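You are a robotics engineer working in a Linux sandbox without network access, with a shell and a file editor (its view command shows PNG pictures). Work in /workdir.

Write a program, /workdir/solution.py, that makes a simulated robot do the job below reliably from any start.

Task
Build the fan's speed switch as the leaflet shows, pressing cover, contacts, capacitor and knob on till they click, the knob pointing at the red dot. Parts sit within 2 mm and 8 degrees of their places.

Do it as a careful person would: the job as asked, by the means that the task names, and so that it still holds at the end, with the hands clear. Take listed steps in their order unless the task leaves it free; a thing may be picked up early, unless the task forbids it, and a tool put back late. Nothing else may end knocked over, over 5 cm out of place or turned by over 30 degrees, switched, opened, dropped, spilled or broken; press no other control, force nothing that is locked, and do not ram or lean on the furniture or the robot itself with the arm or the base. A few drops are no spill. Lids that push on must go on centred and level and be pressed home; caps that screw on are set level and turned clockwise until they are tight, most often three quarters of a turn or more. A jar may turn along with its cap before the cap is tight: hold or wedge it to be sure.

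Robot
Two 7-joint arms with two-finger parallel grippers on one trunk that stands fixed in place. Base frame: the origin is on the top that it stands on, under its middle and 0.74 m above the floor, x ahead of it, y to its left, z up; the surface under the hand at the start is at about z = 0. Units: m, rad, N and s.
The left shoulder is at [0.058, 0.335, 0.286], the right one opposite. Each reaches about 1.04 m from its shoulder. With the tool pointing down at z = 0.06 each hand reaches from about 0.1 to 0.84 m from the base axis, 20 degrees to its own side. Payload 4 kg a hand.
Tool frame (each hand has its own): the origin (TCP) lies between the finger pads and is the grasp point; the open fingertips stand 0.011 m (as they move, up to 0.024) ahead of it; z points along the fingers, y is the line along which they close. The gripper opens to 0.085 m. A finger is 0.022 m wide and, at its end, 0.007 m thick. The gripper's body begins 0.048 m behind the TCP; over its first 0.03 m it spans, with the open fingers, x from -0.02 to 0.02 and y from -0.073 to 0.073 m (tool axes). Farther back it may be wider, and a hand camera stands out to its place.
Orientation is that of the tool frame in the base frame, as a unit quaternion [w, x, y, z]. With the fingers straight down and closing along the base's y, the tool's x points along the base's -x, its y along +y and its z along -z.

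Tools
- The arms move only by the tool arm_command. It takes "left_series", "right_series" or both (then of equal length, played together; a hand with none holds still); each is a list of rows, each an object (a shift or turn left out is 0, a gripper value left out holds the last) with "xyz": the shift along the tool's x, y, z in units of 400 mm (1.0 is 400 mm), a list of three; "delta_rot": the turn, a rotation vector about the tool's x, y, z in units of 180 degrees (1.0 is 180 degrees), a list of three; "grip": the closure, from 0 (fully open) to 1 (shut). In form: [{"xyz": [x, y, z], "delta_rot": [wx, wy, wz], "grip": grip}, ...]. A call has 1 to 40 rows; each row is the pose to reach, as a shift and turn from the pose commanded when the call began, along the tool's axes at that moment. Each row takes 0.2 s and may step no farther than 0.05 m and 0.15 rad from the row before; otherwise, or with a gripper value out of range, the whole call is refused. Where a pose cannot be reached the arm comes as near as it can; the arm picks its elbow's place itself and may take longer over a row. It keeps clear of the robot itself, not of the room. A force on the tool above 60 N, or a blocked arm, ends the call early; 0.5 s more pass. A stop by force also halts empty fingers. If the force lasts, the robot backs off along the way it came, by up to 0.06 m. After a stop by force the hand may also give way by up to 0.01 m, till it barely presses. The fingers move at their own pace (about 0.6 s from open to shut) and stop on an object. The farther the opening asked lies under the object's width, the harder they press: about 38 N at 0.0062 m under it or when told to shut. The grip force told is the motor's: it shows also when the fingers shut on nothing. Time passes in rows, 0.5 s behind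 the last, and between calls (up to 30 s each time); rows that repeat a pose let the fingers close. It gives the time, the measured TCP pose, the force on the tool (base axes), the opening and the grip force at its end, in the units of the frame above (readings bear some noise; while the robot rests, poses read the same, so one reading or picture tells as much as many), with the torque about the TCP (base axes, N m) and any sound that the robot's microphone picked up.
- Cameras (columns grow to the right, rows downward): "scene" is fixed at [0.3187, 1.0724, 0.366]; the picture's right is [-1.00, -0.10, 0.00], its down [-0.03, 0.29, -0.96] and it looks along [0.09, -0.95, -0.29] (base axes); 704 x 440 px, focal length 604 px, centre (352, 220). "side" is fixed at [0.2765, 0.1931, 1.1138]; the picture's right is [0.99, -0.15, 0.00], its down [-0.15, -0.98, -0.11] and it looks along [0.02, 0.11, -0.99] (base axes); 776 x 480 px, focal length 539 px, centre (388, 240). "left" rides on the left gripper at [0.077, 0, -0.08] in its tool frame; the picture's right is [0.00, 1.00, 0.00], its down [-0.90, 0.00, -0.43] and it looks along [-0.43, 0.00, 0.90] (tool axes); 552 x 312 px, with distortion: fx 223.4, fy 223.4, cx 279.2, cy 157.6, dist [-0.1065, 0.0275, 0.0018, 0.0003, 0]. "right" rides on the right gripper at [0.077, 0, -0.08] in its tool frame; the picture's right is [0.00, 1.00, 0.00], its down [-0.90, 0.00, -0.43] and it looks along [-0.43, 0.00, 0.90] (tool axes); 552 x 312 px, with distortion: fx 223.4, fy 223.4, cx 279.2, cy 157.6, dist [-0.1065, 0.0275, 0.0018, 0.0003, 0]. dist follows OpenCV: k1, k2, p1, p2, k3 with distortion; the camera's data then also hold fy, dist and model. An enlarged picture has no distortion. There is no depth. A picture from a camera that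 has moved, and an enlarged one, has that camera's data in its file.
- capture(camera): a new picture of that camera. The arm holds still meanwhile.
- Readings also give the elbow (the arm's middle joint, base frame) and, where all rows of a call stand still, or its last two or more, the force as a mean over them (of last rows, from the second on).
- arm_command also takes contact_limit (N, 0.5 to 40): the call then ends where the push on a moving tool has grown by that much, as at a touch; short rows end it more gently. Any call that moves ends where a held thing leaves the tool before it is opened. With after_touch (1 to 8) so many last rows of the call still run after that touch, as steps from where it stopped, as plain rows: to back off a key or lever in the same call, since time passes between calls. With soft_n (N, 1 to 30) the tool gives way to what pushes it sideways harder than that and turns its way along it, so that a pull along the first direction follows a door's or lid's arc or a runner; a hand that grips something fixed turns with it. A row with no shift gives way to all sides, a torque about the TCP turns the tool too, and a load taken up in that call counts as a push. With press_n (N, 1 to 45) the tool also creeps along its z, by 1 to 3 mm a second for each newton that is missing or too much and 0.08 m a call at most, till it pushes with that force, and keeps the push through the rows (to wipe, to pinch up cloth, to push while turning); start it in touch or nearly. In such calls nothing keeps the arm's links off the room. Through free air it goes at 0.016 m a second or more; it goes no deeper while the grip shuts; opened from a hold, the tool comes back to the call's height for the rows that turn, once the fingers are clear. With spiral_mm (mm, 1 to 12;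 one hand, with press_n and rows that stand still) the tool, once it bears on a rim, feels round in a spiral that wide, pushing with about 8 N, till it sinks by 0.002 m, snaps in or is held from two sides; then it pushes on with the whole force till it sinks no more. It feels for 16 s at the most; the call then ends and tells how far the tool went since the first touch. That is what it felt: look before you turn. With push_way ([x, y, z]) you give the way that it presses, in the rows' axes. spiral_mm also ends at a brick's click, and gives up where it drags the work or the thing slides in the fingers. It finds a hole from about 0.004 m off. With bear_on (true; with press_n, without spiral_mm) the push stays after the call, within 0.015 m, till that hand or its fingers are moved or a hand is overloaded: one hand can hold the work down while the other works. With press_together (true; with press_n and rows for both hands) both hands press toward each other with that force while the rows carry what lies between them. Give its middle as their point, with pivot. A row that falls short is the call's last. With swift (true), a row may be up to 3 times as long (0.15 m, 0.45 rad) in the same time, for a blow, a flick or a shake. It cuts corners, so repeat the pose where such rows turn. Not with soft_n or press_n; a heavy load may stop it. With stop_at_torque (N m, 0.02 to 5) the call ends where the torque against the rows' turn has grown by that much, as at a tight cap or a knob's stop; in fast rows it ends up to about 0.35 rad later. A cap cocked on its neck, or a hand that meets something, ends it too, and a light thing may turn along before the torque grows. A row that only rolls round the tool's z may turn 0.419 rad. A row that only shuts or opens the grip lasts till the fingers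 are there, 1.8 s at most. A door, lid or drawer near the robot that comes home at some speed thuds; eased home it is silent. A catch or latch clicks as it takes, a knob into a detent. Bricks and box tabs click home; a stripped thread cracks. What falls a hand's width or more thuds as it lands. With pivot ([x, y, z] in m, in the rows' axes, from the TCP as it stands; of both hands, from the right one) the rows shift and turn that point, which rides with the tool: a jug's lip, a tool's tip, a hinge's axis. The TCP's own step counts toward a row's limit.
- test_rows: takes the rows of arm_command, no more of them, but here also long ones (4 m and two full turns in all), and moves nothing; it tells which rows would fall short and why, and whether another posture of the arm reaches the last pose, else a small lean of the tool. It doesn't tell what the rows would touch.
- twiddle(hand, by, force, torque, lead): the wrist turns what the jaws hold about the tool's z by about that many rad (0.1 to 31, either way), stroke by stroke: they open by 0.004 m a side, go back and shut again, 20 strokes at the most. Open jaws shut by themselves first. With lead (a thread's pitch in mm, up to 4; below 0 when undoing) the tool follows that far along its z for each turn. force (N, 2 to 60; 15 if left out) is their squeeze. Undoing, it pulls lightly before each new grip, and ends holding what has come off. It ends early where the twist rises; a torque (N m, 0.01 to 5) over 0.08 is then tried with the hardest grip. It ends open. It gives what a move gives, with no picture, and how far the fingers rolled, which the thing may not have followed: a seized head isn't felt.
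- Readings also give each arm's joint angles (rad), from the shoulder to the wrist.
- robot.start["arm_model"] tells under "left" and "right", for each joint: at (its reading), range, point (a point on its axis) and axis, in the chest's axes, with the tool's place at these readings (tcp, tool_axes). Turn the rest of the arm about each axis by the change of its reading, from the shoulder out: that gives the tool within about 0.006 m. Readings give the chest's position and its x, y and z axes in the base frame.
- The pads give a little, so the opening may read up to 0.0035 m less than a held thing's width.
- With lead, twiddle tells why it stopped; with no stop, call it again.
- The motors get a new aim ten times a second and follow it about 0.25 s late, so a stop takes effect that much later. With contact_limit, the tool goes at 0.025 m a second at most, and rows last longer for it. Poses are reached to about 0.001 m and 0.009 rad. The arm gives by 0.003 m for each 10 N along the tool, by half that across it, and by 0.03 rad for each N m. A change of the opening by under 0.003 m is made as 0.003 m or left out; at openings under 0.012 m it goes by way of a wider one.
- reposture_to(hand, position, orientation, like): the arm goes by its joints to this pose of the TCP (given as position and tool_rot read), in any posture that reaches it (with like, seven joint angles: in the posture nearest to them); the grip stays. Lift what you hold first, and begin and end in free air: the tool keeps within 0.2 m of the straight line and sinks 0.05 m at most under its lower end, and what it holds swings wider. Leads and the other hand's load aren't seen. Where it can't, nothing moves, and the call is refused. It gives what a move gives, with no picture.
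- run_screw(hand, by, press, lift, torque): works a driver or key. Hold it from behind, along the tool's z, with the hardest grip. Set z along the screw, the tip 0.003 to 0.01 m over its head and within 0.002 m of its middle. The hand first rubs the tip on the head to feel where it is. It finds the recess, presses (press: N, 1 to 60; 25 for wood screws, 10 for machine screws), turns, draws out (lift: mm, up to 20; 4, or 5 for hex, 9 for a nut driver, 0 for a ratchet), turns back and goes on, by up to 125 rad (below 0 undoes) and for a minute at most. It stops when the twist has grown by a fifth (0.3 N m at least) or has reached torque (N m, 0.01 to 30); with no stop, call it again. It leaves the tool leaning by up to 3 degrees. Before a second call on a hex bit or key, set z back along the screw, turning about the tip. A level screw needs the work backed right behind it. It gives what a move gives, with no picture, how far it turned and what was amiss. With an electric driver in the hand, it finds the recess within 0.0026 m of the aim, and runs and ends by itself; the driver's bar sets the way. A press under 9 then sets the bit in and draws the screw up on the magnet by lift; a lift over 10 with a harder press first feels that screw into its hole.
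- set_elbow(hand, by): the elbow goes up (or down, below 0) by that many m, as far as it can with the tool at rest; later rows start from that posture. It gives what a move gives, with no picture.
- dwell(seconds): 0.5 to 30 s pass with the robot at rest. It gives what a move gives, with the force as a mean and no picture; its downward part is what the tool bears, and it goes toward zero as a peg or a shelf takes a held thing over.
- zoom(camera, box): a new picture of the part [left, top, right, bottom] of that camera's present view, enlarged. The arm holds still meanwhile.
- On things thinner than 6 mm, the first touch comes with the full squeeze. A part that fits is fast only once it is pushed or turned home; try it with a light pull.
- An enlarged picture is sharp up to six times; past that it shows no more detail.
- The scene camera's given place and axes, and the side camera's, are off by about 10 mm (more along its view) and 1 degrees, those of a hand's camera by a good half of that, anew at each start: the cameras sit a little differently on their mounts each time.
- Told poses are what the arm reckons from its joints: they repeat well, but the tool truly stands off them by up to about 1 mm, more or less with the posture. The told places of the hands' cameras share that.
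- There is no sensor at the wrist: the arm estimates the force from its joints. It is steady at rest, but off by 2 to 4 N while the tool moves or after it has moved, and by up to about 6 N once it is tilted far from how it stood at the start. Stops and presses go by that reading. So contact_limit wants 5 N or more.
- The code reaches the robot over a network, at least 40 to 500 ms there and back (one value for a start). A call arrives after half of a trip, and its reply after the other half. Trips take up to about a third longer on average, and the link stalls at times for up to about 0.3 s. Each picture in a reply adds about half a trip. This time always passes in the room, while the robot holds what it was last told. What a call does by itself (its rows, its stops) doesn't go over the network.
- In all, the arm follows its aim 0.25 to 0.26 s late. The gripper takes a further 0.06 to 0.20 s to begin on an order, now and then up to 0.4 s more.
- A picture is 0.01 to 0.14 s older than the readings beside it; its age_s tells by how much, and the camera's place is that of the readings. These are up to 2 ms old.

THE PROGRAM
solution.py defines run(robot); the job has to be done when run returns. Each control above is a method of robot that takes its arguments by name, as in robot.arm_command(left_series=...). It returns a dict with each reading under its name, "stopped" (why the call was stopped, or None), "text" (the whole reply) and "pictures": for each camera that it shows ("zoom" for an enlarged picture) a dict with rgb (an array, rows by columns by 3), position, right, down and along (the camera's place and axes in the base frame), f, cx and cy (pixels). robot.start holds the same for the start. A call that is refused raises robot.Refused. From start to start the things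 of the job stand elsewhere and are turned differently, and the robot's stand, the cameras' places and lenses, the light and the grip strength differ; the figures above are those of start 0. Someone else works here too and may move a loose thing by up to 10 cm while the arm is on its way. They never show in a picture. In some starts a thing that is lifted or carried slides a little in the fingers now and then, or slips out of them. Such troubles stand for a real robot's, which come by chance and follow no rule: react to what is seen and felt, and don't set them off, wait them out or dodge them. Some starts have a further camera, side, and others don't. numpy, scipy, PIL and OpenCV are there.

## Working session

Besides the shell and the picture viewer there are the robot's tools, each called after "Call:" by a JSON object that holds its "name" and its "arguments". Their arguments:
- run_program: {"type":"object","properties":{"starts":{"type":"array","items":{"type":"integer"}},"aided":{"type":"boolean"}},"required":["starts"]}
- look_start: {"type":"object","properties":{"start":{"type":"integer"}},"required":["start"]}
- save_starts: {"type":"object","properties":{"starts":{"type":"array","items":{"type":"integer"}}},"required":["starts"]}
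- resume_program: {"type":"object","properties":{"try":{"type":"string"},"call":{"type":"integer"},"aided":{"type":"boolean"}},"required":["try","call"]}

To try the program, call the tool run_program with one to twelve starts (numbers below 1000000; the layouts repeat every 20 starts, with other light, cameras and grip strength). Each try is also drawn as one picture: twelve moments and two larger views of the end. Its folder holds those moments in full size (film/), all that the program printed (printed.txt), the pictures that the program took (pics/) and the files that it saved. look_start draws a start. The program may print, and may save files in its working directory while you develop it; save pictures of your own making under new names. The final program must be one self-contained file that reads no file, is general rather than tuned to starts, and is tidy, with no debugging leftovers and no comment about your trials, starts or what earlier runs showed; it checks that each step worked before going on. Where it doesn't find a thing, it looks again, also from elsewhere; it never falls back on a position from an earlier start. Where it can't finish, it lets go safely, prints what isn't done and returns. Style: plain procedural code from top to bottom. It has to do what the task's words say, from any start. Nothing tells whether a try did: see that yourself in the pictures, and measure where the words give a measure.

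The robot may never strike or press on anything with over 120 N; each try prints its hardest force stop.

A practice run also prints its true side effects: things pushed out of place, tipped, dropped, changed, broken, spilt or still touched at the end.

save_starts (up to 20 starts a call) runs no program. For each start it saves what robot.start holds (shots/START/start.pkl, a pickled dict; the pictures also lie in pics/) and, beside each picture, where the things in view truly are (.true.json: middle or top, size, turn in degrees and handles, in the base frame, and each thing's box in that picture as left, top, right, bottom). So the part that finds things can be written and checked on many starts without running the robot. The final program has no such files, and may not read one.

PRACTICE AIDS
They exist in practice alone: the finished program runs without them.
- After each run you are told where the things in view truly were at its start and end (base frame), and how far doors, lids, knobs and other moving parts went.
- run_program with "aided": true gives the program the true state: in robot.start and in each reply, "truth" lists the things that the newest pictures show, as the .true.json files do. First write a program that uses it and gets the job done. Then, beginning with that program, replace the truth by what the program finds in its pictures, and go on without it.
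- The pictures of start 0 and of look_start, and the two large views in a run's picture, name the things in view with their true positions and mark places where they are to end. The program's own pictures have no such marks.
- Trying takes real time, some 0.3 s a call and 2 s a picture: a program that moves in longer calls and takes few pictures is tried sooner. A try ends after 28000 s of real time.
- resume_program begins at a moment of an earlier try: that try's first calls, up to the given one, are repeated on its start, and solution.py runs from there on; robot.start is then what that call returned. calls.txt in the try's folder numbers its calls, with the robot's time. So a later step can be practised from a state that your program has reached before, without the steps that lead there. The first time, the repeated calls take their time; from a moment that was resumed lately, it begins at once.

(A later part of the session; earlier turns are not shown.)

```bash
cd /workdir; ls; ls src dev; cat src/p60_room.py
```

```text
dev
pics
runs
shots
solution.py
src
start0
dev:
BAD_solution_059.py
__pycache__
b.sh
b1.sh
boot.py
bx.sh
cal0.npy
cal1.npy
debug.py
drop_parts.pkl
drops.py
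e1.py
e2.py
e3.py
e4.py
e5.py
exp.py
exp_head.py
f_any.py
fall.sh
fit_finger.py
fit_foot.py
fit_foot2.py
fit_key.py
fit_parts.py
footfit.pkl
geo.py
kin_test.py
lib.py
logm.py
m.png
m2.png
mont.py
o0.txt
o1.txt
outs.py
ov.py
probe.py
probe_back.py
probe_in.py
probe_out.py
probe_press.py
res.sh
res421.sh
scenes0.png
scenes1.png
show.py
solution_041.py
solution_048.py
solution_052.py
src_041
src_043
src_044
src_048
src_059
src_before_029
src_before_037
stage1.py
stage2.py
sub.py
t_bal.py
t_d1.py
t_d2.py
t_d3.py
t_d4.py
t_d5.py
t_d6.py
t_d7.py
t_disc.py
t_disc2.py
t_find.py
t_gain.py
t_geo.py
t_h459.py
t_held.py
t_held2.py
t_knob.py
t_knob2.py
t_knob3.py
t_mount.py
t_other.py
t_other2.py
t_out.py
t_q.py
t_reach.py
t_roll.py
t_rough.py
t_rough2.py
t_side.py
t_sits.py
t_start.py
t_swing.py
tint.py
tr.sh
truths.py
x_drop.py
x_drop2.py
x_glance.py
x_knob.py
x_lib0.py
xl.py

src:
p10_base.py
p20_mesh.py
p30_parts.py
p40_fit.py
p45_search.py
p47_colour.py
p50_arm.py
p55_cameras.py
p60_room.py
p70_foot.py
p75_find.py
p80_loose.py
p85_pick.py
p87_fallen.py
p90_fit.py
p95_run.py


# ---------------------------------------------------------------- room for the arms

def has_room(hand):
    """Whether the arm stands in front of the work. Behind it, the wall and its shelf leave the elbow no room."""
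    return depth_on_bench(now['base'][hand]) < 0


def camera_room(T):
    """The distance from the hand's camera to the nearest of the robot's three columns."""
    return np.linalg.norm(np.array([(0, 0), *now['base'].values()]) - apply(T, CAMERA_BODY)[:2], axis=1).min()


def arm_room(hand, T):
    """The distance between the arm, with its tool at T, and the other one, if that has no room to swing away."""
    idle = other(hand)
    if has_room(idle):
        return 1.0
    chains = ([upright_elbow(hand, T), wrist_of(T), T[:3, 3]],
              [(*now['base'][idle], SHOULDER_HEIGHT), now['reading'][idle + '_elbow'], wrist_of(tool_pose(idle)),
               tool_pose(idle)[:3, 3]])
    ours, theirs = [np.linspace(chain[:-1], chain[1:], 12).reshape(-1, 3) for chain in chains]
    return np.linalg.norm(ours[:, None] - theirs, axis=2).min()


def within_reach(hand, T):
    """A first test of a pose: the arm's stretch, the wrist's roll, and room for the camera, the elbow and the arm."""
    return (0.249 < stretch(hand, T) < 0.725 and abs(wrist_roll(hand, T)) < 2.75 and camera_room(T) > 0.09
            and near_shelf(upright_elbow(hand, T)) < 0.04 and arm_room(hand, T) > 0.14)


def near_leaflet(T):
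    """How deep the hand reaches into the space that is left to the leaflet, which leans back behind the foot."""
    corners = apply(inverse(now['bench']) @ T, [(0.105, 0, -0.06), (0, 0.06, 0.01), (0, -0.06, 0.01)])
    x, y, z = corners.T
    return max(0.0, np.minimum(y - 0.15 - 0.7 * z, 0.3 - abs(x)).max())


def forearm_room(hand, T):
    """The distance from the other arm's column to this arm, seen from above."""
    return np.linalg.norm(np.linspace(now['base'][hand], wrist_of(T)[:2], 30) - now['base'][other(hand)], axis=1).min()


def crowding(hand, T):
    """A cost for coming near to the leaflet, the shelf, the robot's columns or its other arm."""
    return (near_leaflet(T) / (2 * MM) + max(0.0, near_shelf(upright_elbow(hand, T))) / (6 * MM)
            + max(0.0, 0.145 - camera_room(T)) / (10 * MM) + max(0.0, 0.11 - forearm_room(hand, T)) / (3 * MM)
            + max(0.0, 0.16 - arm_room(hand, T)) / (4 * MM))


def effort(hand, start, goal):
    """A measure of how long a move takes."""
    return max(np.linalg.norm(goal[:2, 3] - start[:2, 3]) / 0.25, abs(wrist_roll(hand, goal) - wrist_roll(hand, start)))


def arm_leans(hand):
    return any(text.startswith('the ' + hand) and 'leant' in text for text in now['reading']['text'].split('\n'))


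def dip(hand):
    """Swings the whole arm a little down about its shoulder. That frees an elbow which is caught under the shelf."""
    T = now['aim'][hand]
    lever = wrist_of(T) - (*now['base'][hand], SHOULDER_HEIGHT)
    slide(hand, shifted(T, 0.05 * np.cross(unit(np.cross(UP, lever)), lever)), contact_limit=10)


def slide_low(hand, goal):
    """Goes to the goal in short steps, with the elbow kept lower than it stands. Tells whether the way was free."""
    height = elbow_height(hand) - 0.03
    for T in line(now['aim'][hand], goal, 0.025):
        if elbow_height(hand) > height + 0.005:
            move_elbow(hand, height)
        if arm_leans(hand) or slide(hand, T, 0.04, contact_limit=20) or arm_leans(hand):
            return False
    return True


def draw_in(hand):
    """Takes the tool from its start to just ahead of its shoulder. An elbow low or aside may be under the shelf."""
    start, inward = now['aim'][hand], 1 if hand == 'right' else -1
    wrist = now['reading'][hand + '_joint angles'][6]
    heading = heading_of(start) - bearing(hand, start[:3, 3])[1] + inward * (0.17 + np.clip(wrist, -2, 2) - wrist)
    goal = pointing_down((*around(hand, WAITING_REACH, inward * 0.17), WAITING_HEIGHT), heading)
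    if elbow_aside(hand) < 0.08 and elbow_height(hand) > 0.645 and not slide(hand, goal, 0.03):
        return
    for _ in range(3):
        if arm_leans(hand):
            dip(hand)
        if slide_low(hand, goal):
            return
    raise Trouble('the %s arm met something on its way in' % hand)


def out_of_the_way(hand, position, slack=0.0):
    """Whether an arm with its tool at this position points away from the work."""
    arm = np.linspace(now['base'][hand], position[:2], 12)
    return all(np.linalg.norm(arm - place[:2], axis=1).min() > min(0.26, 0.94 * bearing(hand, place)[0]) - slack
               for place in (now['foot'][:3, 3], *now['trays']))


def park(hand):
    """Swings an arm outward till it is out of the other's way. One that has no room only lifts its elbow."""
    start = now['aim'][hand]
    if not has_room(hand) and elbow_aside(hand) > 0.08:
        move_elbow(hand, 0.625)
    if not has_room(hand) or out_of_the_way(hand, start[:3, 3], 0.02):
        return
    if hand not in now['calibrated']:
        stand_upright(hand)
    for direction in np.arange(0, 2.0, 0.05) * (1 if hand == 'left' else -1):
        position = (*around(hand, WAITING_REACH, direction), WAITING_HEIGHT)
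        if out_of_the_way(hand, position):
            break
    roll = np.clip(wrist_roll(hand, now['aim'][hand]), -2, 2)
    travel(hand, pointing_down(position, direction + np.pi + roll))
    stand_upright(hand)


def go_over(hand, place, height=0.17, gap=None, dislike=lambda heading: 0):
    """Brings the hand's camera over a place, with a heading that isn't disliked."""
    options = []
    for shift in grid((0.12, 0, 0), (0, 0.12, 0), 0.03):
        for heading in yaw_of(now['foot']) + ALL_ROUND:
            T = pointing_down((*(place[:2] + shift[:2]), height), heading)
            if within_reach(hand, T) and not near_leaflet(T):
                ahead, aside = T[:2, :2].T @ shift[:2]
                cost = np.hypot(ahead - 0.02, 0.6 * aside) / 0.02 + effort(hand, now['aim'][hand], T)
                options.append((cost + crowding(hand, T) + 8 * dislike(heading), T))
    options.sort(key=lambda option: option[0])
    for _, T in options[:4] + options[4::12]:
        if reachable(hand, T):
            travel(hand, T, gap)
            return
    raise Trouble('the %s arm finds no place to look from' % hand)


def elsewhere(*headings):
    """A dislike of these headings."""
    return lambda heading: sum((1 + np.cos(heading - old)) ** 2 / 2 for old in headings)
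```

```bash
cd /workdir; diff dev/solution_052.py dev/BAD_solution_059.py; cat dev/b.sh; cat dev/probe_out.py; cat dev/t_start.py
```

```text
840a841,844
> def elbow_height(hand):
>     return now['reading'][hand + '_elbow'][2]
> 
> 
842,843c846
<     by = height - now['reading'][hand + '_elbow'][2]
<     take_reading(hand, ask('set_elbow', hand=hand, by=by))
---
>     take_reading(hand, ask('set_elbow', hand=hand, by=height - elbow_height(hand)))
1001a1005,1026
> def arm_leans(hand):
>     return any(text.startswith('the ' + hand) and 'leant' in text for text in now['reading']['text'].split('\n'))
> 
> 
> def dip(hand):
>     """Swings the whole arm a little down about its shoulder. That frees an elbow which is caught under the shelf."""
>     T = now['aim'][hand]
>     lever = wrist_of(T) - (*now['base'][hand], SHOULDER_HEIGHT)
>     slide(hand, shifted(T, 0.05 * np.cross(unit(np.cross(UP, lever)), lever)), contact_limit=10)
> 
> 
> def slide_low(hand, goal):
>     """Goes to the goal in short steps, with the elbow kept lower than it stands. Tells whether the way was free."""
>     height = elbow_height(hand) - 0.03
>     for T in line(now['aim'][hand], goal, 0.025):
>         if elbow_height(hand) > height + 0.005:
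>             move_elbow(hand, height)
>         if arm_leans(hand) or slide(hand, T, 0.04, contact_limit=20) or arm_leans(hand):
>             return False
>     return True
> 
> 
1003c1028
<     """Takes the tool from its start to just ahead of its shoulder. An elbow that stands aside is kept from rising."""
---
>     """Takes the tool from its start to just ahead of its shoulder. An elbow low or aside may be under the shelf."""
1008,1009c1033
<     if elbow_aside(hand) < 0.08:
<         slide(hand, goal, 0.03)
---
>     if elbow_aside(hand) < 0.08 and elbow_height(hand) > 0.645 and not slide(hand, goal, 0.03):
1011,1016c1035,1040
<     height = now['reading'][hand + '_elbow'][2]
<     for T in line(start, goal):
<         if slide(hand, T, 0.04, contact_limit=20):
<             raise Trouble('the %s arm met something on its way in' % hand)
<         if now['reading'][hand + '_elbow'][2] > height + 0.008:
<             move_elbow(hand, height)
---
>     for _ in range(3):
>         if arm_leans(hand):
>             dip(hand)
>         if slide_low(hand, goal):
>             return
>     raise Trouble('the %s arm met something on its way in' % hand)
#!/bin/bash
cd /workdir; cat src/p*.py $@ dev/debug.py > solution.py; python -c "import ast;ast.parse(open('solution.py').read())"


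def do_step(step):
    raise Trouble('probe')
import sys,glob,pickle,json,os
import numpy as np
src=''.join(open(f).read() for f in sorted(glob.glob('src/p*.py')))
exec(src)
class R: pass
def load_start(n):
    r=R(); r.start=pickle.load(open('shots/%d/start.pkl'%n,'rb')); begin(r)
    things={}
    for f in glob.glob('shots/%d/pics/*.true.json'%n):
        d=json.load(open(f)); d=d if isinstance(d,list) else d.get('things',d)
        for t in d: things[t['name']]=t
    return r,things
if __name__=='__main__':
    np.set_printoptions(suppress=True,precision=3,linewidth=200)
    rows=[]
    for n in sorted(map(int,os.listdir('shots'))):
        r,th=load_start(n)
        sure,bench=rough_foot(fixed_views(list(r.start['pictures'].values())))
        hand=nearest_hand(bench[:3,3])
        if apply(inverse(bench),(*now['base'][hand]/2,0))[1]>0: bench=turned(bench,np.pi)
        now['bench']=bench
        s='%4d L%2d sure %.1f yaw %4.0f'%(n,n%20,sure,np.degrees(yaw_of(bench)))
        for h in HANDS:
            e=np.array(r.start[h+'_elbow']); T=tool_pose(h)
            s+=' | %s eD %5.2f z %.2f aside %.2f tD %5.2f tz %.2f'%(h[0],depth_on_bench(e),e[2],elbow_aside(h),depth_on_bench(T[:3,3]),T[2,3])
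        rows.append((n%20 if n%20 in (1,4,17,14,19,18) else 0,n,s))
    for _,_,s in sorted(rows): print(s)
```

```bash
cd /workdir; cat src/p50_arm.py
```

```text
# ---------------------------------------------------------------- the arms

HANDS = ('left', 'right')
UPPER_ARM, FOREARM, WRIST_TO_TCP, SHOULDER_HEIGHT = 0.4208, 0.3143, 0.3095, 0.286
FULL_OPENING, TOOL_GIVE, JOINT_STIFFNESS = 0.085, 0.34 * MM, 1500
DOWN = np.diag([-1.0, 1.0, -1.0])
CAMERA_BODY, WRIST = (0.08, 0, -0.085), (0, 0, -WRIST_TO_TCP)
CLEAR_HEIGHT, WAITING_REACH, WAITING_HEIGHT = 0.075, 0.27, 0.2

now = {}


class Trouble(Exception):
    """Something that keeps the present attempt from going on."""


def begin(robot):
    now.clear()
    now.update(robot=robot, hand=None, held=None, snapped=False, fallen=False, placed=[], loose=[], vacant=[],
               lost={kind: [] for kind in KINDS}, calibrated=set(), aim={}, settled={}, base={}, lens={}, mount={},
               tone={})
    for hand in HANDS:
        take_reading(hand, robot.start)
        now['base'][hand] = np.array(robot.start['arm_model'][hand]['point'][0][:2])
        now['lens'][hand] = robot.start['pictures'][hand]
        now['mount'][hand] = inverse(tool_pose(hand)) @ told_pose(now['lens'][hand])
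        now['tone'][hand] = np.log(TRAY_COLOUR)


def ask(control, **arguments):
    """Calls one of the robot's controls, and listens for a part that snaps in."""
    try:
        reply = getattr(now['robot'], control)(**arguments)
    except now['robot'].Refused as refusal:
        raise Trouble('%s was refused: %s' % (control, refusal))
    now['snapped'] |= any(text.startswith('heard') and ('snap' in text or 'click' in text)
                          for text in reply['text'].split('\n'))
    return reply


def take_reading(hand, reading):
    """Notes a reply after which the commanded pose is the measured one."""
    now['reading'] = reading
    now['aim'][hand], now['settled'][hand] = tool_pose(hand), 0


def other(hand):
    return HANDS[1 - HANDS.index(hand)]


def tool_pose(hand):
    w, x, y, z = now['reading'][hand + '_tool_rot']
    return pose(now['reading'][hand + '_position'], Rotation.from_quat([x, y, z, w]).as_matrix())


def opening(hand):
    return now['reading'][hand + '_opening']


def held_things(hand):
    return [(KINDS[now['held']['kind']]['shape'], tool_pose(hand) @ now['held']['hold'])] if now['held'] else []


def hanging(hand):
    """How far the fingers, or the part in them, reach under the TCP."""
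    lows = [apply(T, shape['edges'])[..., 2].min() for shape, T in held_things(hand)]
    return max([0.025] + [tool_pose(hand)[2, 3] - low for low in lows])


def pointing_down(position, heading, lean=(0, 0)):
    """The tool down, with its camera looking toward the heading; lean is a turn about the base's x and y."""
    return pose(position, turn((*lean, 0)) @ turn((0, 0, heading)) @ DOWN)


def heading_of(T):
    return yaw_of(T[:3, :3] @ DOWN)


def lean_of(T):
    return turn_of(T[:3, :3] @ DOWN @ turn((0, 0, -heading_of(T))))[:2]


def wrist_of(T):
    return apply(T, WRIST)


def bearing(hand, position):
    """Distance and direction of a place from the arm's base."""
    x, y = np.asarray(position)[:2] - now['base'][hand]
    return np.hypot(x, y), np.arctan2(y, x)


def around(hand, distance, direction):
    return now['base'][hand] + distance * np.array([np.cos(direction), np.sin(direction)])


def wrist_roll(hand, T):
    return wrap(heading_of(T) - bearing(hand, wrist_of(T))[1] - np.pi)


def stretch(hand, T):
    """The distance from the shoulder to the wrist."""
    return np.linalg.norm(wrist_of(T) - (*now['base'][hand], SHOULDER_HEIGHT))


def elbow_up(hand, T):
    """The joint angles that hold an upright tool at T with the elbow straight up."""
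    out, direction = bearing(hand, wrist_of(T))
    elbow = np.arccos(min(1.0, (stretch(hand, T) ** 2 - UPPER_ARM ** 2 - FOREARM ** 2) / (2 * UPPER_ARM * FOREARM)))
    shoulder = (np.arctan2(out, wrist_of(T)[2] - SHOULDER_HEIGHT)
                - np.arctan2(FOREARM * np.sin(elbow), UPPER_ARM + FOREARM * np.cos(elbow)))
    sign = -1 if hand == 'left' else 1
    return np.array([sign * direction, shoulder, 0, elbow, 0, np.pi - shoulder - elbow, sign * wrist_roll(hand, T)])


def upright_elbow(hand, T):
    """Where that elbow stands."""
    shoulder = elbow_up(hand, T)[1]
    return np.r_[around(hand, UPPER_ARM * np.sin(shoulder), bearing(hand, wrist_of(T))[1]),
                 SHOULDER_HEIGHT + UPPER_ARM * np.cos(shoulder)]


def depth_on_bench(point):
    """How far a point lies behind the middle of the work, toward the leaflet and the wall."""
    return apply(inverse(now['bench']), (point[0], point[1], 0))[1]


def near_shelf(elbow):
    """How far a raised elbow stands behind the middle of the work. Soon behind it begins the shelf on the wall."""
    return depth_on_bench(elbow) if elbow[2] > 0.58 else -1.0


def rows_to(hand, poses):
    """Rows that lead through the poses. Their turns count on past half a circle."""
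    rows, last = [], np.zeros(3)
    for T in poses:
        shift, vector = difference(now['aim'][hand], T).reshape(2, 3)
        last = min((vector + k * 2 * np.pi * unit(vector) for k in (0, -1, 1)), key=lambda v: np.linalg.norm(v - last))
        rows.append({'xyz': (shift / 0.4).tolist(), 'delta_rot': (last / np.pi).tolist()})
    return rows


def send(hand, poses, gap=None, touching=False, **options):
    """Plays the poses as rows, with the fingers at gap. Tells why the call stopped, if it did."""
    rows = rows_to(hand, poses)
    if gap is not None:
        rows[0]['grip'] = float(np.clip(1 - gap / FULL_OPENING, 0, 1))
    now['reading'] = reading = ask('arm_command', **{hand + '_series': rows}, **options)
    error = difference(poses[-1], tool_pose(hand))
    if reading['stopped'] or 'press_n' in options:
        take_reading(hand, reading)
    elif touching:
        now['aim'][hand] = poses[-1]
    else:
        # The commanded pose isn't told, and the joints move in small steps: average it from the readings.
        strayed = np.linalg.norm(error[:3]) > 2.5 * MM or np.linalg.norm(error[3:]) > 0.02
        now['settled'][hand] = 1 if strayed else min(now['settled'][hand] + 1, 10)
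        now['aim'][hand] = nudged(poses[-1], error / now['settled'][hand])
    return reading['stopped']


def line(start, goal, pace=0.03):
    step = difference(start, goal)
    count = int(max(np.linalg.norm(step[:3]) / pace, np.linalg.norm(step[3:]) / 0.12)) + 1
    return [nudged(start, step * (i + 1) / count) for i in range(count)]


def slide(hand, goal, pace=0.02, **options):
    """A short straight move."""
    return send(hand, line(now['aim'][hand], goal, pace) + [goal], **options)


def feel_down(hand, goal, force, pace=0.005):
    """Goes over the goal and down to it, or until the push has grown by the force. Tells whether it was stopped."""
    over = raised(goal, now['aim'][hand][2, 3] - goal[2, 3])
    poses = line(now['aim'][hand], over, 0.005) + [over]
    poses += line(over, goal, max(pace, (over - goal)[2, 3] / 25)) + [goal]
    stopped = send(hand, poses, contact_limit=force, touching=True)
    if stopped:
        now['aim'][hand] = raised(goal, tool_pose(hand)[2, 3] - goal[2, 3])
    return bool(stopped)


def give(hand):
    """How the tool gives way to each newton from below: upward, and outward as the shoulder and the elbow yield."""
    levers = tool_pose(hand)[:3, 3] - np.array([(*now['base'][hand], SHOULDER_HEIGHT), now['reading'][hand + '_elbow']])
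    return TOOL_GIVE * UP + np.cross(np.cross(levers, UP), levers).sum(0) / JOINT_STIFFNESS


def load(hand):
    return max(0.0, now['reading'][hand + '_ft_force'][2])


def press(hand, force, way, **options):
    """Creeps the given way till the tool pushes with the force."""
    T = now['aim'][hand]
    if not send(hand, [T] * 5, press_n=force, push_way=(unit(way) @ T[:3, :3]).tolist(), **options):
        now['aim'][hand] = shifted(now['aim'][hand], -give(hand) * load(hand))


def set_fingers(hand, gap, touching=False):
    send(hand, [now['aim'][hand]] * 2, gap=gap, touching=touching)


def lift_clear(hand):
    T = now['aim'][hand]
    if T[2, 3] < CLEAR_HEIGHT + hanging(hand) - 2 * MM:
        slide(hand, raised(T, CLEAR_HEIGHT + hanging(hand) - T[2, 3]), 0.01)


def kept_off(point, centre, distance):
    """The shift that takes a point out to at least that distance from an upright axis."""
    away = np.r_[point[:2] - centre, 0]
    return max(0.0, distance - np.linalg.norm(away)) * unit(away)


def swing(hand, start, goal):
    """The way between two poses that keeps off the robot's columns and within the wrist's range of roll."""
    stations = [np.r_[T[:3, 3], lean_of(T), wrist_roll(hand, T)] for T in (start, goal)]
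    length = max(np.linalg.norm((goal - start)[:2, 3]), 0.1 * abs(stations[1][5] - stations[0][5]))
    guards = [(point, centre, ample) for point, ample in (((0, 0, 0), 0.19), (CAMERA_BODY, 0.16))
              for centre in (np.zeros(2), now['base'][other(hand)])] + [(WRIST, now['base'][hand], 0.26)]
    directions = [bearing(hand, end)[1] for end in stations]
    if np.ptp(directions) > 2:
        stations.insert(1, np.r_[around(hand, 0.35, np.mean(directions)), np.mean(stations, 0)[2:]])

    def pose_of(values):
        direction = bearing(hand, wrist_of(pointing_down(values[:3], 0, values[3:5])))[1]
        return pointing_down(values[:3], direction + np.pi + values[5], values[3:5])

    def pose_at(share):
        values = np.array([np.interp(share, np.linspace(0, 1, len(stations)), row) for row in np.transpose(stations)])
        for point, centre, ample in guards:
            first, last = [np.linalg.norm(apply(T, point)[:2] - centre) for T in (start, goal)]
            least = min(ample, first + 0.5 * length * share, last + 0.5 * length * (1 - share))
            values[:3] += kept_off(apply(pose_of(values), point), centre, least)
        return pose_of(values)

    shares = np.linspace(0, 1, 41)
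    samples = [pose_at(share) for share in shares]
    steps = np.array([difference(A, B) for A, B in zip(samples, samples[1:])])
    rows = np.maximum(np.linalg.norm(steps[:, :3], axis=1) / 0.035, np.linalg.norm(steps[:, 3:], axis=1) / 0.13)
    rows = np.r_[0, np.cumsum(rows + 1e-6)]
    return [pose_at(share) for share in np.interp(np.linspace(0, rows[-1], int(rows[-1]) + 2)[1:], rows, shares)]


def route(hand, start, goal):
    """Up and across to over the goal."""
    over = [raised(T, max(0.0, CLEAR_HEIGHT + hanging(hand) - T[2, 3])) for T in (start, goal)]
    up = line(start, over[0], 0.02) + [over[0]] if over[0][2, 3] > start[2, 3] else []
    return up + swing(hand, *over)


def reachable(hand, *goals):
    """Whether the arm could go to these poses, one after the other."""
    poses, start = [], now['aim'][hand]
    for goal in goals:
        way = route(hand, start, goal)
        poses += way[::-(len(way) // 18 + 1)][::-1] + [goal]
        start = goal
    try:
        return 'every row is in reach' in ask('test_rows', **{hand + '_series': rows_to(hand, poses)})['text']
    except Trouble:
        return False


def elbow_aside(hand):
    """How far the elbow stands out of the upright plane through the shoulder and the wrist."""
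    out, direction = bearing(hand, now['reading'][hand + '_elbow'])
    return abs(out * np.sin(direction - bearing(hand, wrist_of(tool_pose(hand)))[1]))


def elbow_height(hand):
    return now['reading'][hand + '_elbow'][2]


def move_elbow(hand, height):
    take_reading(hand, ask('set_elbow', hand=hand, by=height - elbow_height(hand)))


def travel(hand, goal, gap=None):
    """Goes to the goal, or to a clear height over it. Keeps the elbow upright: aside it would meet the furniture."""
    poses = route(hand, now['aim'][hand], goal)
    rows = 6 if max(near_shelf(upright_elbow(hand, T)) for T in poses) > -0.03 else 13
    for part in np.array_split(np.array(poses), len(poses) // rows + 1):
        if send(hand, [*part, part[-1]], gap=gap):
            raise Trouble('a move was stopped: %s' % now['reading']['stopped'])
        if np.linalg.norm(difference(part[-1], tool_pose(hand))[:3]) > 5 * MM:
            raise Trouble('the %s arm does not reach its goal' % hand)
        elbow = now['reading'][hand + '_elbow']
        if elbow_aside(hand) > 0.07 or near_shelf(elbow) > max(0.0, near_shelf(upright_elbow(hand, part[-1]))) + 0.012:
            move_elbow(hand, elbow[2] + 0.1)


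def stand_upright(hand):
    """Takes the posture with the elbow straight up, where the tool stands."""
    T = now['aim'][hand]
    T = pointing_down(T[:3, 3], bearing(hand, T[:3, 3])[1] + np.pi + np.clip(wrist_roll(hand, T), -2.5, 2.5))
    if abs(elbow_up(hand, T) - now['reading'][hand + '_joint angles']).max() > 0.5:
        x, y, z, w = Rotation.from_matrix(T[:3, :3]).as_quat().tolist()
        take_reading(hand, ask('reposture_to', hand=hand, position=T[:3, 3].tolist(), orientation=[w, x, y, z],
                               like=elbow_up(hand, T).tolist()))
        if now['reading']['stopped']:
            raise Trouble('the %s elbow could not be raised' % hand)
```

```bash
cd /workdir; cat src/p70_foot.py; cat dev/debug.py
```

```text
# ---------------------------------------------------------------- finding the foot

def box_corners(T, width, depth, bottom, top):
    return apply(T, np.array(list(product((-width / 2, width / 2), (-depth / 2, depth / 2), (bottom, top)))) * MM)


def fitting_corners(foot):
    return box_corners(foot, 165, 125, DECK, DECK + 10) + apply(pose(rotation=foot[:3, :3]), (0, 0.01, 0))


def seat_of(step):
    """The part's place, in the foot's axes. The knob's pointer, along its -y, is to point at the red dot."""
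    return upright(*np.array(step['place']) * MM, now['dot'] + np.pi / 2 if step['kind'] == 'knob' else 0)


def placed_things(foot, but=None):
    return [(KINDS[step['kind']]['shape'], foot @ seat_of(step)) for step in now['placed'] if step != but]


def at_depths(view, guesses, count, step=0.005):
    """The guesses, and each of them nearer to the camera and farther from it by up to count steps."""
    ray = unit(guesses[0][:3, 3] - view['camera'][:3, 3])
    return [shifted(T, k * step * ray) for T in guesses for k in sorted(range(-count, count + 1), key=abs)]


def search_foot(hand):
    """Looks for the foot in the hand camera's whole picture. Gives its pose, or None."""
    sure, rough = rough_foot([wide_view(hand)])
    if sure < 0.2:
        return None
    view = look_at(hand, box_corners(rough, 200, 200, 0, DECK), 0.02)
    shape = joined(FOOT, *[moved(*placed) for placed in placed_things(np.eye(4))])
    guesses = [upright(*rough[:2, 3], 0, yaw) for yaw in np.arange(0, 2 * np.pi, 0.07)]
    guesses = at_depths(view, guesses, 0 if hand in now['calibrated'] else 1, 0.012)
    T, quality = locate(view, shape, guesses, grid((0.045, 0, 0), (0, 0.045, 0), 3 * MM), 3 * MM,
                        (0.01, 0.01, 0.01, 0.02, 0.02, 0.05), [view['fingers'], *held_things(hand)])
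    return T if quality > 0.45 else None


def find_foot(hand):
    """Finds the foot with the hand's camera: from over the place where it is thought to be, then from round there."""
    for shift in ((0, 0), (0, -0.08), (-0.18, 0), (0.18, 0), (-0.3, -0.08), (0.3, -0.08)):
        try:
            go_over(hand, apply(now['foot'], (*shift, 0)), gap=None if now['held'] else FULL_OPENING)
        except Trouble:
            continue
        T = search_foot(hand)
        if T is not None:
            now['foot'] = upright(*T[:2, 3], 0, yaw_of(T))
            return
    raise Trouble('the fan foot is not to be seen')


def solve_mount(hand, sightings):
    """Finds how the camera sits on the hand, and the foot on the table. Tells whether the sightings agree on that."""
    marks = box_corners(np.eye(4), 140, 110, DECK, POST_TOP)

    def misfits(x):
        foot = now['foot'] @ upright(x[6], x[7], 0, x[8])
        errors = [x[:6] / (0.02, 0.02, 0.02, 0.03, 0.03, 0.03)]
        for view, T in sightings:
            corrected = {**view, 'camera': nudged(view['camera'], x[:6])}
            errors.append((project(corrected, apply(foot, marks))[0] - project(view, apply(T, marks))[0]).ravel())
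        return np.concatenate(errors)

    fit = least_squares(misfits, np.zeros(9), x_scale=0.001, loss='soft_l1')
    if np.sqrt(np.mean(fit.fun[6:] ** 2)) > 1.5:
        return False
    now['mount'][hand] = nudged(now['mount'][hand], fit.x[:6])
    now['foot'] = now['foot'] @ upright(fit.x[6], fit.x[7], 0, fit.x[8])
    now['calibrated'].add(hand)
    return True


def find_red_dot(sightings):
    """The direction from the knob's shaft to the red dot, in the foot's axes."""
    direction = toward_red(sightings, (*DIAL, DECK), range(21, 27))
    if direction is None:
        raise Trouble('the red dot is not to be seen')
    return direction


def calibrate(hand):
    """Measures the camera's true place on the hand by looking at the foot from all round. Gives those sightings."""
    for attempt in range(3):
        find_foot(hand)
        middle = apply(now['foot'], (0, -0.01 * attempt, 0.14))
        sign = np.sign(wrist_roll(hand, now['aim'][hand])) or 1
        sightings = []
        for roll in sign * np.array([2.2, 0.75, -0.75, -2.2]):
            goal = pointing_down(middle, bearing(hand, middle)[1] + np.pi + roll)
            if not reachable(hand, goal):
                continue
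            travel(hand, goal)
            view = look_at(hand, fitting_corners(now['foot']), 0.015)
            others = [view['fingers'], *placed_things(now['foot'])]
            guesses = at_depths(view, [turned(now['foot'], yaw) for yaw in np.arange(-2, 3) * 0.017], 5)
            T, quality = locate(view, FOOT, guesses, grid((0.036, 0, 0), (0, 0.036, 0), 1.5 * MM), 1.5 * MM,
                                (0.01, 0.01, 0.01, 0.02, 0.02, 0.03), others)
            T, quality = refine(view, FITTINGS, T, T, (0.01, 0.01, 0.01, 0.03, 0.03, 0.03),
                                [view['fingers'], *placed_things(T)], (3, 3, 2, 2, 1.5, 1.5, 1.5), 900)
            if quality > 0.55:
                sightings.append((view, T))
        if len(sightings) >= 3 and solve_mount(hand, sightings):
            return sightings
    raise Trouble('the %s camera could not be calibrated' % hand)


def take_over(hand):
    """Makes this hand the working one."""
    if now['hand'] != hand:
        park(other(hand))
        now['hand'] = hand
    if hand not in now['calibrated']:
        stand_upright(hand)
        sightings = calibrate(hand)
        if 'dot' not in now:
            now['dot'] = find_red_dot(sightings)


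def note_bench(T):
    """Notes the middle of the work, with x along the wall and y toward it. The trays are expected left and right."""
    now.update(bench=T, trays=[apply(T, (side * TRAY_DISTANCE, TRAY_DEPTH, 0)) for side in (-1, 1)])


def find_trays(hand):
    """Looks at both trays from high over the foot. The line between them runs along the wall."""
    go_over(hand, now['foot'][:3, 3], 0.26, dislike=lambda heading: 2 * abs(np.cos(heading - yaw_of(now['bench']))))
    view = wide_view(hand)
    for i, place in enumerate(now['trays']):
        floor = level_grid(place, 0.2, 0.005, TRAY_FLOOR)
        share = share_within(colour_is('green', colours_at(view, floor)), 0.125 / 0.005)
        if share.max() > 0.3:
            now['trays'][i] = floor[share > 0.95 * share.max()].mean(0)
    x, y, _ = now['trays'][1] - now['trays'][0]
    now['bench'] = upright(*np.mean(now['trays'], 0)[:2], 0, np.arctan2(y, x)) @ pose((0, -TRAY_DEPTH, 0))


def nearest_hand(place):
    return min(HANDS, key=lambda hand: bearing(hand, place)[0])


def side_glances():
    """Pictures from both hands' cameras, turned to either side of where they stand."""
    pictures = []
    for hand in HANDS:
        start = now['aim'][hand]
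        for yaw in (-0.9, 0.9):
            slide(hand, turned(start, yaw))
            pictures.append(ask('capture', camera=hand)['pictures'][hand])
        slide(hand, start)
    return pictures


def set_out(robot):
    """Finds the work, first roughly and then from near, and brings the arms to where they can begin."""
    pictures = list(robot.start['pictures'].values())
    sure, bench = rough_foot(fixed_views(pictures))
    draw_in(other(nearest_hand(bench[:3, 3])))
    draw_in(nearest_hand(bench[:3, 3]))
    if sure < 1:
        pictures += [ask('capture', camera=name)['pictures'][name] for name in robot.start['pictures']]
        sure, bench = rough_foot(fixed_views(pictures))
    if sure < 0.05:
        sure, bench = rough_foot(fixed_views(pictures + side_glances()))
    if sure < 0.05:
        raise Trouble('the fan foot is not to be seen')
    now['hand'] = hand = nearest_hand(bench[:3, 3])
    if apply(inverse(bench), (*now['base'][hand] / 2, 0))[1] > 0:
        bench = turned(bench, np.pi)
    note_bench(bench)
    now['foot'] = bench
    stand_upright(hand)
    find_foot(hand)
    agree = np.cos(yaw_of(bench) - yaw_of(now['foot'])) > 0.9
    note_bench(pose(now['foot'][:3, 3], (bench if agree else now['foot'])[:3, :3]))
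    take_over(hand)
    find_trays(hand)
    park(other(hand))
    now['unseen'] = now['trays'][::-1]


# ======== development logging
import pickle, time as _time, traceback
LOG=[]
def log(*a):
    with open('trace.txt','a') as f: print(*a,file=f)
np.set_printoptions(suppress=True,linewidth=220,precision=3)
def mm(v): return np.round(np.asarray(v)*1e3,1)
def keep(view,shape=None,T=None,q=0,others=(),tag='',**k):
    v={a:b for a,b in view.items() if a not in('tones','rgb','fingers')}; v['jpg']=cv2.imencode('.webp',view['rgb'],[cv2.IMWRITE_WEBP_QUALITY,96])[1]; v['opening']=opening(now['hand']) if now.get('hand') else 0
    name=lambda s:next((n for n,K in KINDS.items() if K['shape'] is s),'FITTINGS' if s is FITTINGS else 'FOOT' if s is FOOT else None)
    LOG.append(dict(view=v,shape=(name(shape) or 'FOOT') if shape is not None else None,T=T,q=q,others=[(name(s),P) for s,P in others if name(s)],tag=tag,truth=now.get('truth'),**k)); return len(LOG)-1
def caller(n=2):
    import sys
    return sys._getframe(n).f_code.co_name
_send=send
def send(hand,poses,gap=None,touching=False,**o):
    s=_send(hand,poses,gap,touching,**o); r=now['reading']; o.pop('push_way',0)
    log('    send',hand[0],caller(3),len(poses),'' if gap is None else 'gap %.4f'%gap,o or '','to',mm(poses[-1][:3,3]),'err',mm(tool_pose(hand)[:3,3]-poses[-1][:3,3]),'F',r[hand+'_ft_force'],'op',r[hand+'_opening'],'el',np.round(r[hand+'_elbow'],3),'%.2f'%elbow_aside(hand),'q7',r[hand+'_joint angles'][6],[l[:170] for l in r['text'].split('\n') if not l.startswith(('left','right','chest','time'))] or '','t',r['time'])
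    return s
_locate=locate
def locate(view,shape,guesses,shifts,step,spread,others=(),**k):
    t=_time.time(); T,q=_locate(view,shape,guesses,shifts,step,spread,others,**k)
    if caller() not in QUIET:
        i=keep(view,shape,T,q,others,caller(),guess=guesses[0]); log('  locate#%d'%i,caller(),LOG[i]['shape'],'q %.2f'%q,'d',mm(difference(guesses[0],T)),'%.1fs'%(_time.time()-t))
    return T,q
QUIET=('parts_in','fit_patch')
_mosaic=mosaic
def mosaic(hand,centre,half):
    v=_mosaic(hand,centre,half); log('  mosaic#%d'%keep(v,tag='mosaic',foot=now['foot'],bench=now['bench'],placed=list(now['placed'])),mm(centre)); return v
_solve=solve_mount
_lsq=least_squares
def least_squares(*a,**k):
    f=_lsq(*a,**k); log('  rms %.2f'%np.sqrt(np.mean(f.fun[6:]**2)),mm(f.x)); return f
def solve_mount(hand,s):
    r=_solve(hand,s); log('  mount',hand,len(s),r,'foot',mm(now['foot'][:3,3]),round(np.degrees(yaw_of(now['foot'])),2)); return r
_hold_in=hold_in
def hold_in(view,kind,hold,gap):
    T,q=_hold_in(view,kind,hold,gap); log('  locate#%d hold_in q %.2f'%(keep(view,KINDS[kind]['shape'],T,q,(),'sight_held',guess=view['tool']@hold),q)); return T,q
_reach=reachable
def reachable(hand,*g):
    r=_reach(hand,*g)
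    if not r: log('  unreachable',hand,caller(),[(np.round(T[:3,3]*1e3).astype(int).tolist(),round(np.degrees(heading_of(T))),np.round(lean_of(T),2).tolist()) for T in g],now.get('why','')[28:125])
    return r
_parts_in=parts_in
def parts_in(view):
    t=_time.time(); r=_parts_in(view); log('  parts',[(p['kind'],mm(p['pose'][:3,3]).tolist(),round(np.degrees(yaw_of(p['pose']))),round(float(p['score']),2)) for p in r],'%.1fs'%(_time.time()-t))
    log('  odd truth',[(t['name'],t['centre'],t['foot_top_z'],t['yaw'],t['tilt']) for t in now.get('truth') or [] if t['tilt']>3 and 'leaf' not in t['name']]); return r
_choose=choose
def choose(*a):
    t=_time.time(); o=_choose(*a); log('  choose',caller(),o['hand'],'cost %.1f gap %.0f'%(o['cost'],o.get('gap',0)*1e3),'lean',np.round(lean_of(o['poses'][0]),2),'rolls',np.round([wrist_roll(o['hand'],T) for T in o['poses']],2),'%.1fs'%(_time.time()-t)); return o
_do=do_step
def do_step(step):
    log('=====',len(now['placed']),step['kind'],'t',now['reading']['time'],'call',CALLS[0])
    pickle.dump({k:({a:b for a,b in v.items() if a!='pictures'} if k=='reading' else v) for k,v in now.items() if k!='robot'},open('state%d.pkl'%len(now['placed']),'wb'))
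    return _do(step)
CALLS=[0]
RESUME=None
_begin,_set_out=begin,set_out
def begin(robot):
    if not RESUME: return _begin(robot)
    now.clear(); now.update(pickle.load(open(RESUME,'rb')),robot=robot)
    if 'calibrated' not in now:
        now['calibrated']=set(now['mount'])
        for h in HANDS: now['mount'].setdefault(h,pose((0.077, 0, -0.0802), turn((0, -0.4448, 0)) @ turn((0, 0, np.pi / 2))))
def set_out(robot):
    if not RESUME: _set_out(robot)
_ft=find_trays
def find_trays(h):
    a=yaw_of(now['bench']); _ft(h); log('  trays',np.round(now['trays'],3)[:,:2].tolist(),'bench %.0f -> %.0f'%(np.degrees(a),np.degrees(yaw_of(now['bench']))))
_dot=find_red_dot
def find_red_dot(s):
    a=_dot(s); log('  dot %.1f'%np.degrees(a)); return a
_out=is_guided
def is_guided(hand,step):
    h=_out(hand,step); log('  out',mm(difference(now['foot']@seat_of(step),tool_pose(hand)@now['held']['hold'])),h,now['snapped']); return h
def true_of(kind,near):
    c=[t for t in now.get('truth') or [] if kind.split()[0] in t['name']]
    return min(c,key=lambda t:np.linalg.norm(t['centre']-near)) if c else None
_held=sight_held
def sight_held(hand):
    H=now['held']['hold']; kind=now['held']['kind']
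    try: _held(hand)
    finally:
        c=apply(tool_pose(hand)@H,(0,0,KINDS[kind]['size'][2]/2*MM)); t=true_of(kind,c)
        log('  hold',mm(now['held']['hold'][:3,3]-H[:3,3]),mm(turn_of(now['held']['hold']@inverse(H))),*(('TRUE',mm(tool_pose(hand)[:3,:3].T@(t['centre']-c)),t['tilt']) if t else ()))
_sits=sits_right
def sits_right(hand,step,h):
    r=_sits(hand,step,h); S=now['foot']@seat_of(step); t=true_of(step['kind'],S[:3,3]); log('  sits',r,*(('TRUE',mm(S[:3,:3].T@(t['centre']-S[:3,3])),t['foot_top_z'],t['tilt']) if t else ())); return r
_pt=pointer_turn
def pointer_turn(view,T):
    a=_pt(view,T)
    if caller(3)!='parts_in': log('  pointer',caller(2),caller(3),'%.1f deg'%np.degrees(a))
    return a
class Spy:
    def __init__(s,r): s.r=r; s.start=r.start; s.Refused=r.Refused
    def __getattr__(s,n):
        f=getattr(s.r,n)
        def g(**k):
            CALLS[0]+=1
            try: x=f(**k)
            except s.r.Refused as e: log('  REFUSED',n,e); raise
            if n=='test_rows': now['why']=x['text'][:170]
            if n in('reposture_to','set_elbow'): log('  ',n,k.get('by',''),x[k['hand']+'_joint angles'],x[k['hand']+'_elbow'],x['stopped'],x['time'])
            if 'truth' in x and n in('zoom','capture'): now['truth']=x['truth']
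            if n in('zoom','capture','test_rows') and 'heard' in x['text']: log('  HEARD in',n,[l for l in x['text'].split('\n') if 'heard' in l])
            return x
        return g
_Trouble=Trouble
class Trouble(_Trouble):
    def __init__(s,*a): super().__init__(*a); log('!!! TROUBLE',caller(),*a)
_run=run
def run(robot):
    t=_time.time()
    try: _run(Spy(robot))
    except Exception: log(traceback.format_exc()); raise
    finally:
        pickle.dump(LOG,open('log.pkl','wb')); log('real %.0f s'%(_time.time()-t))
```

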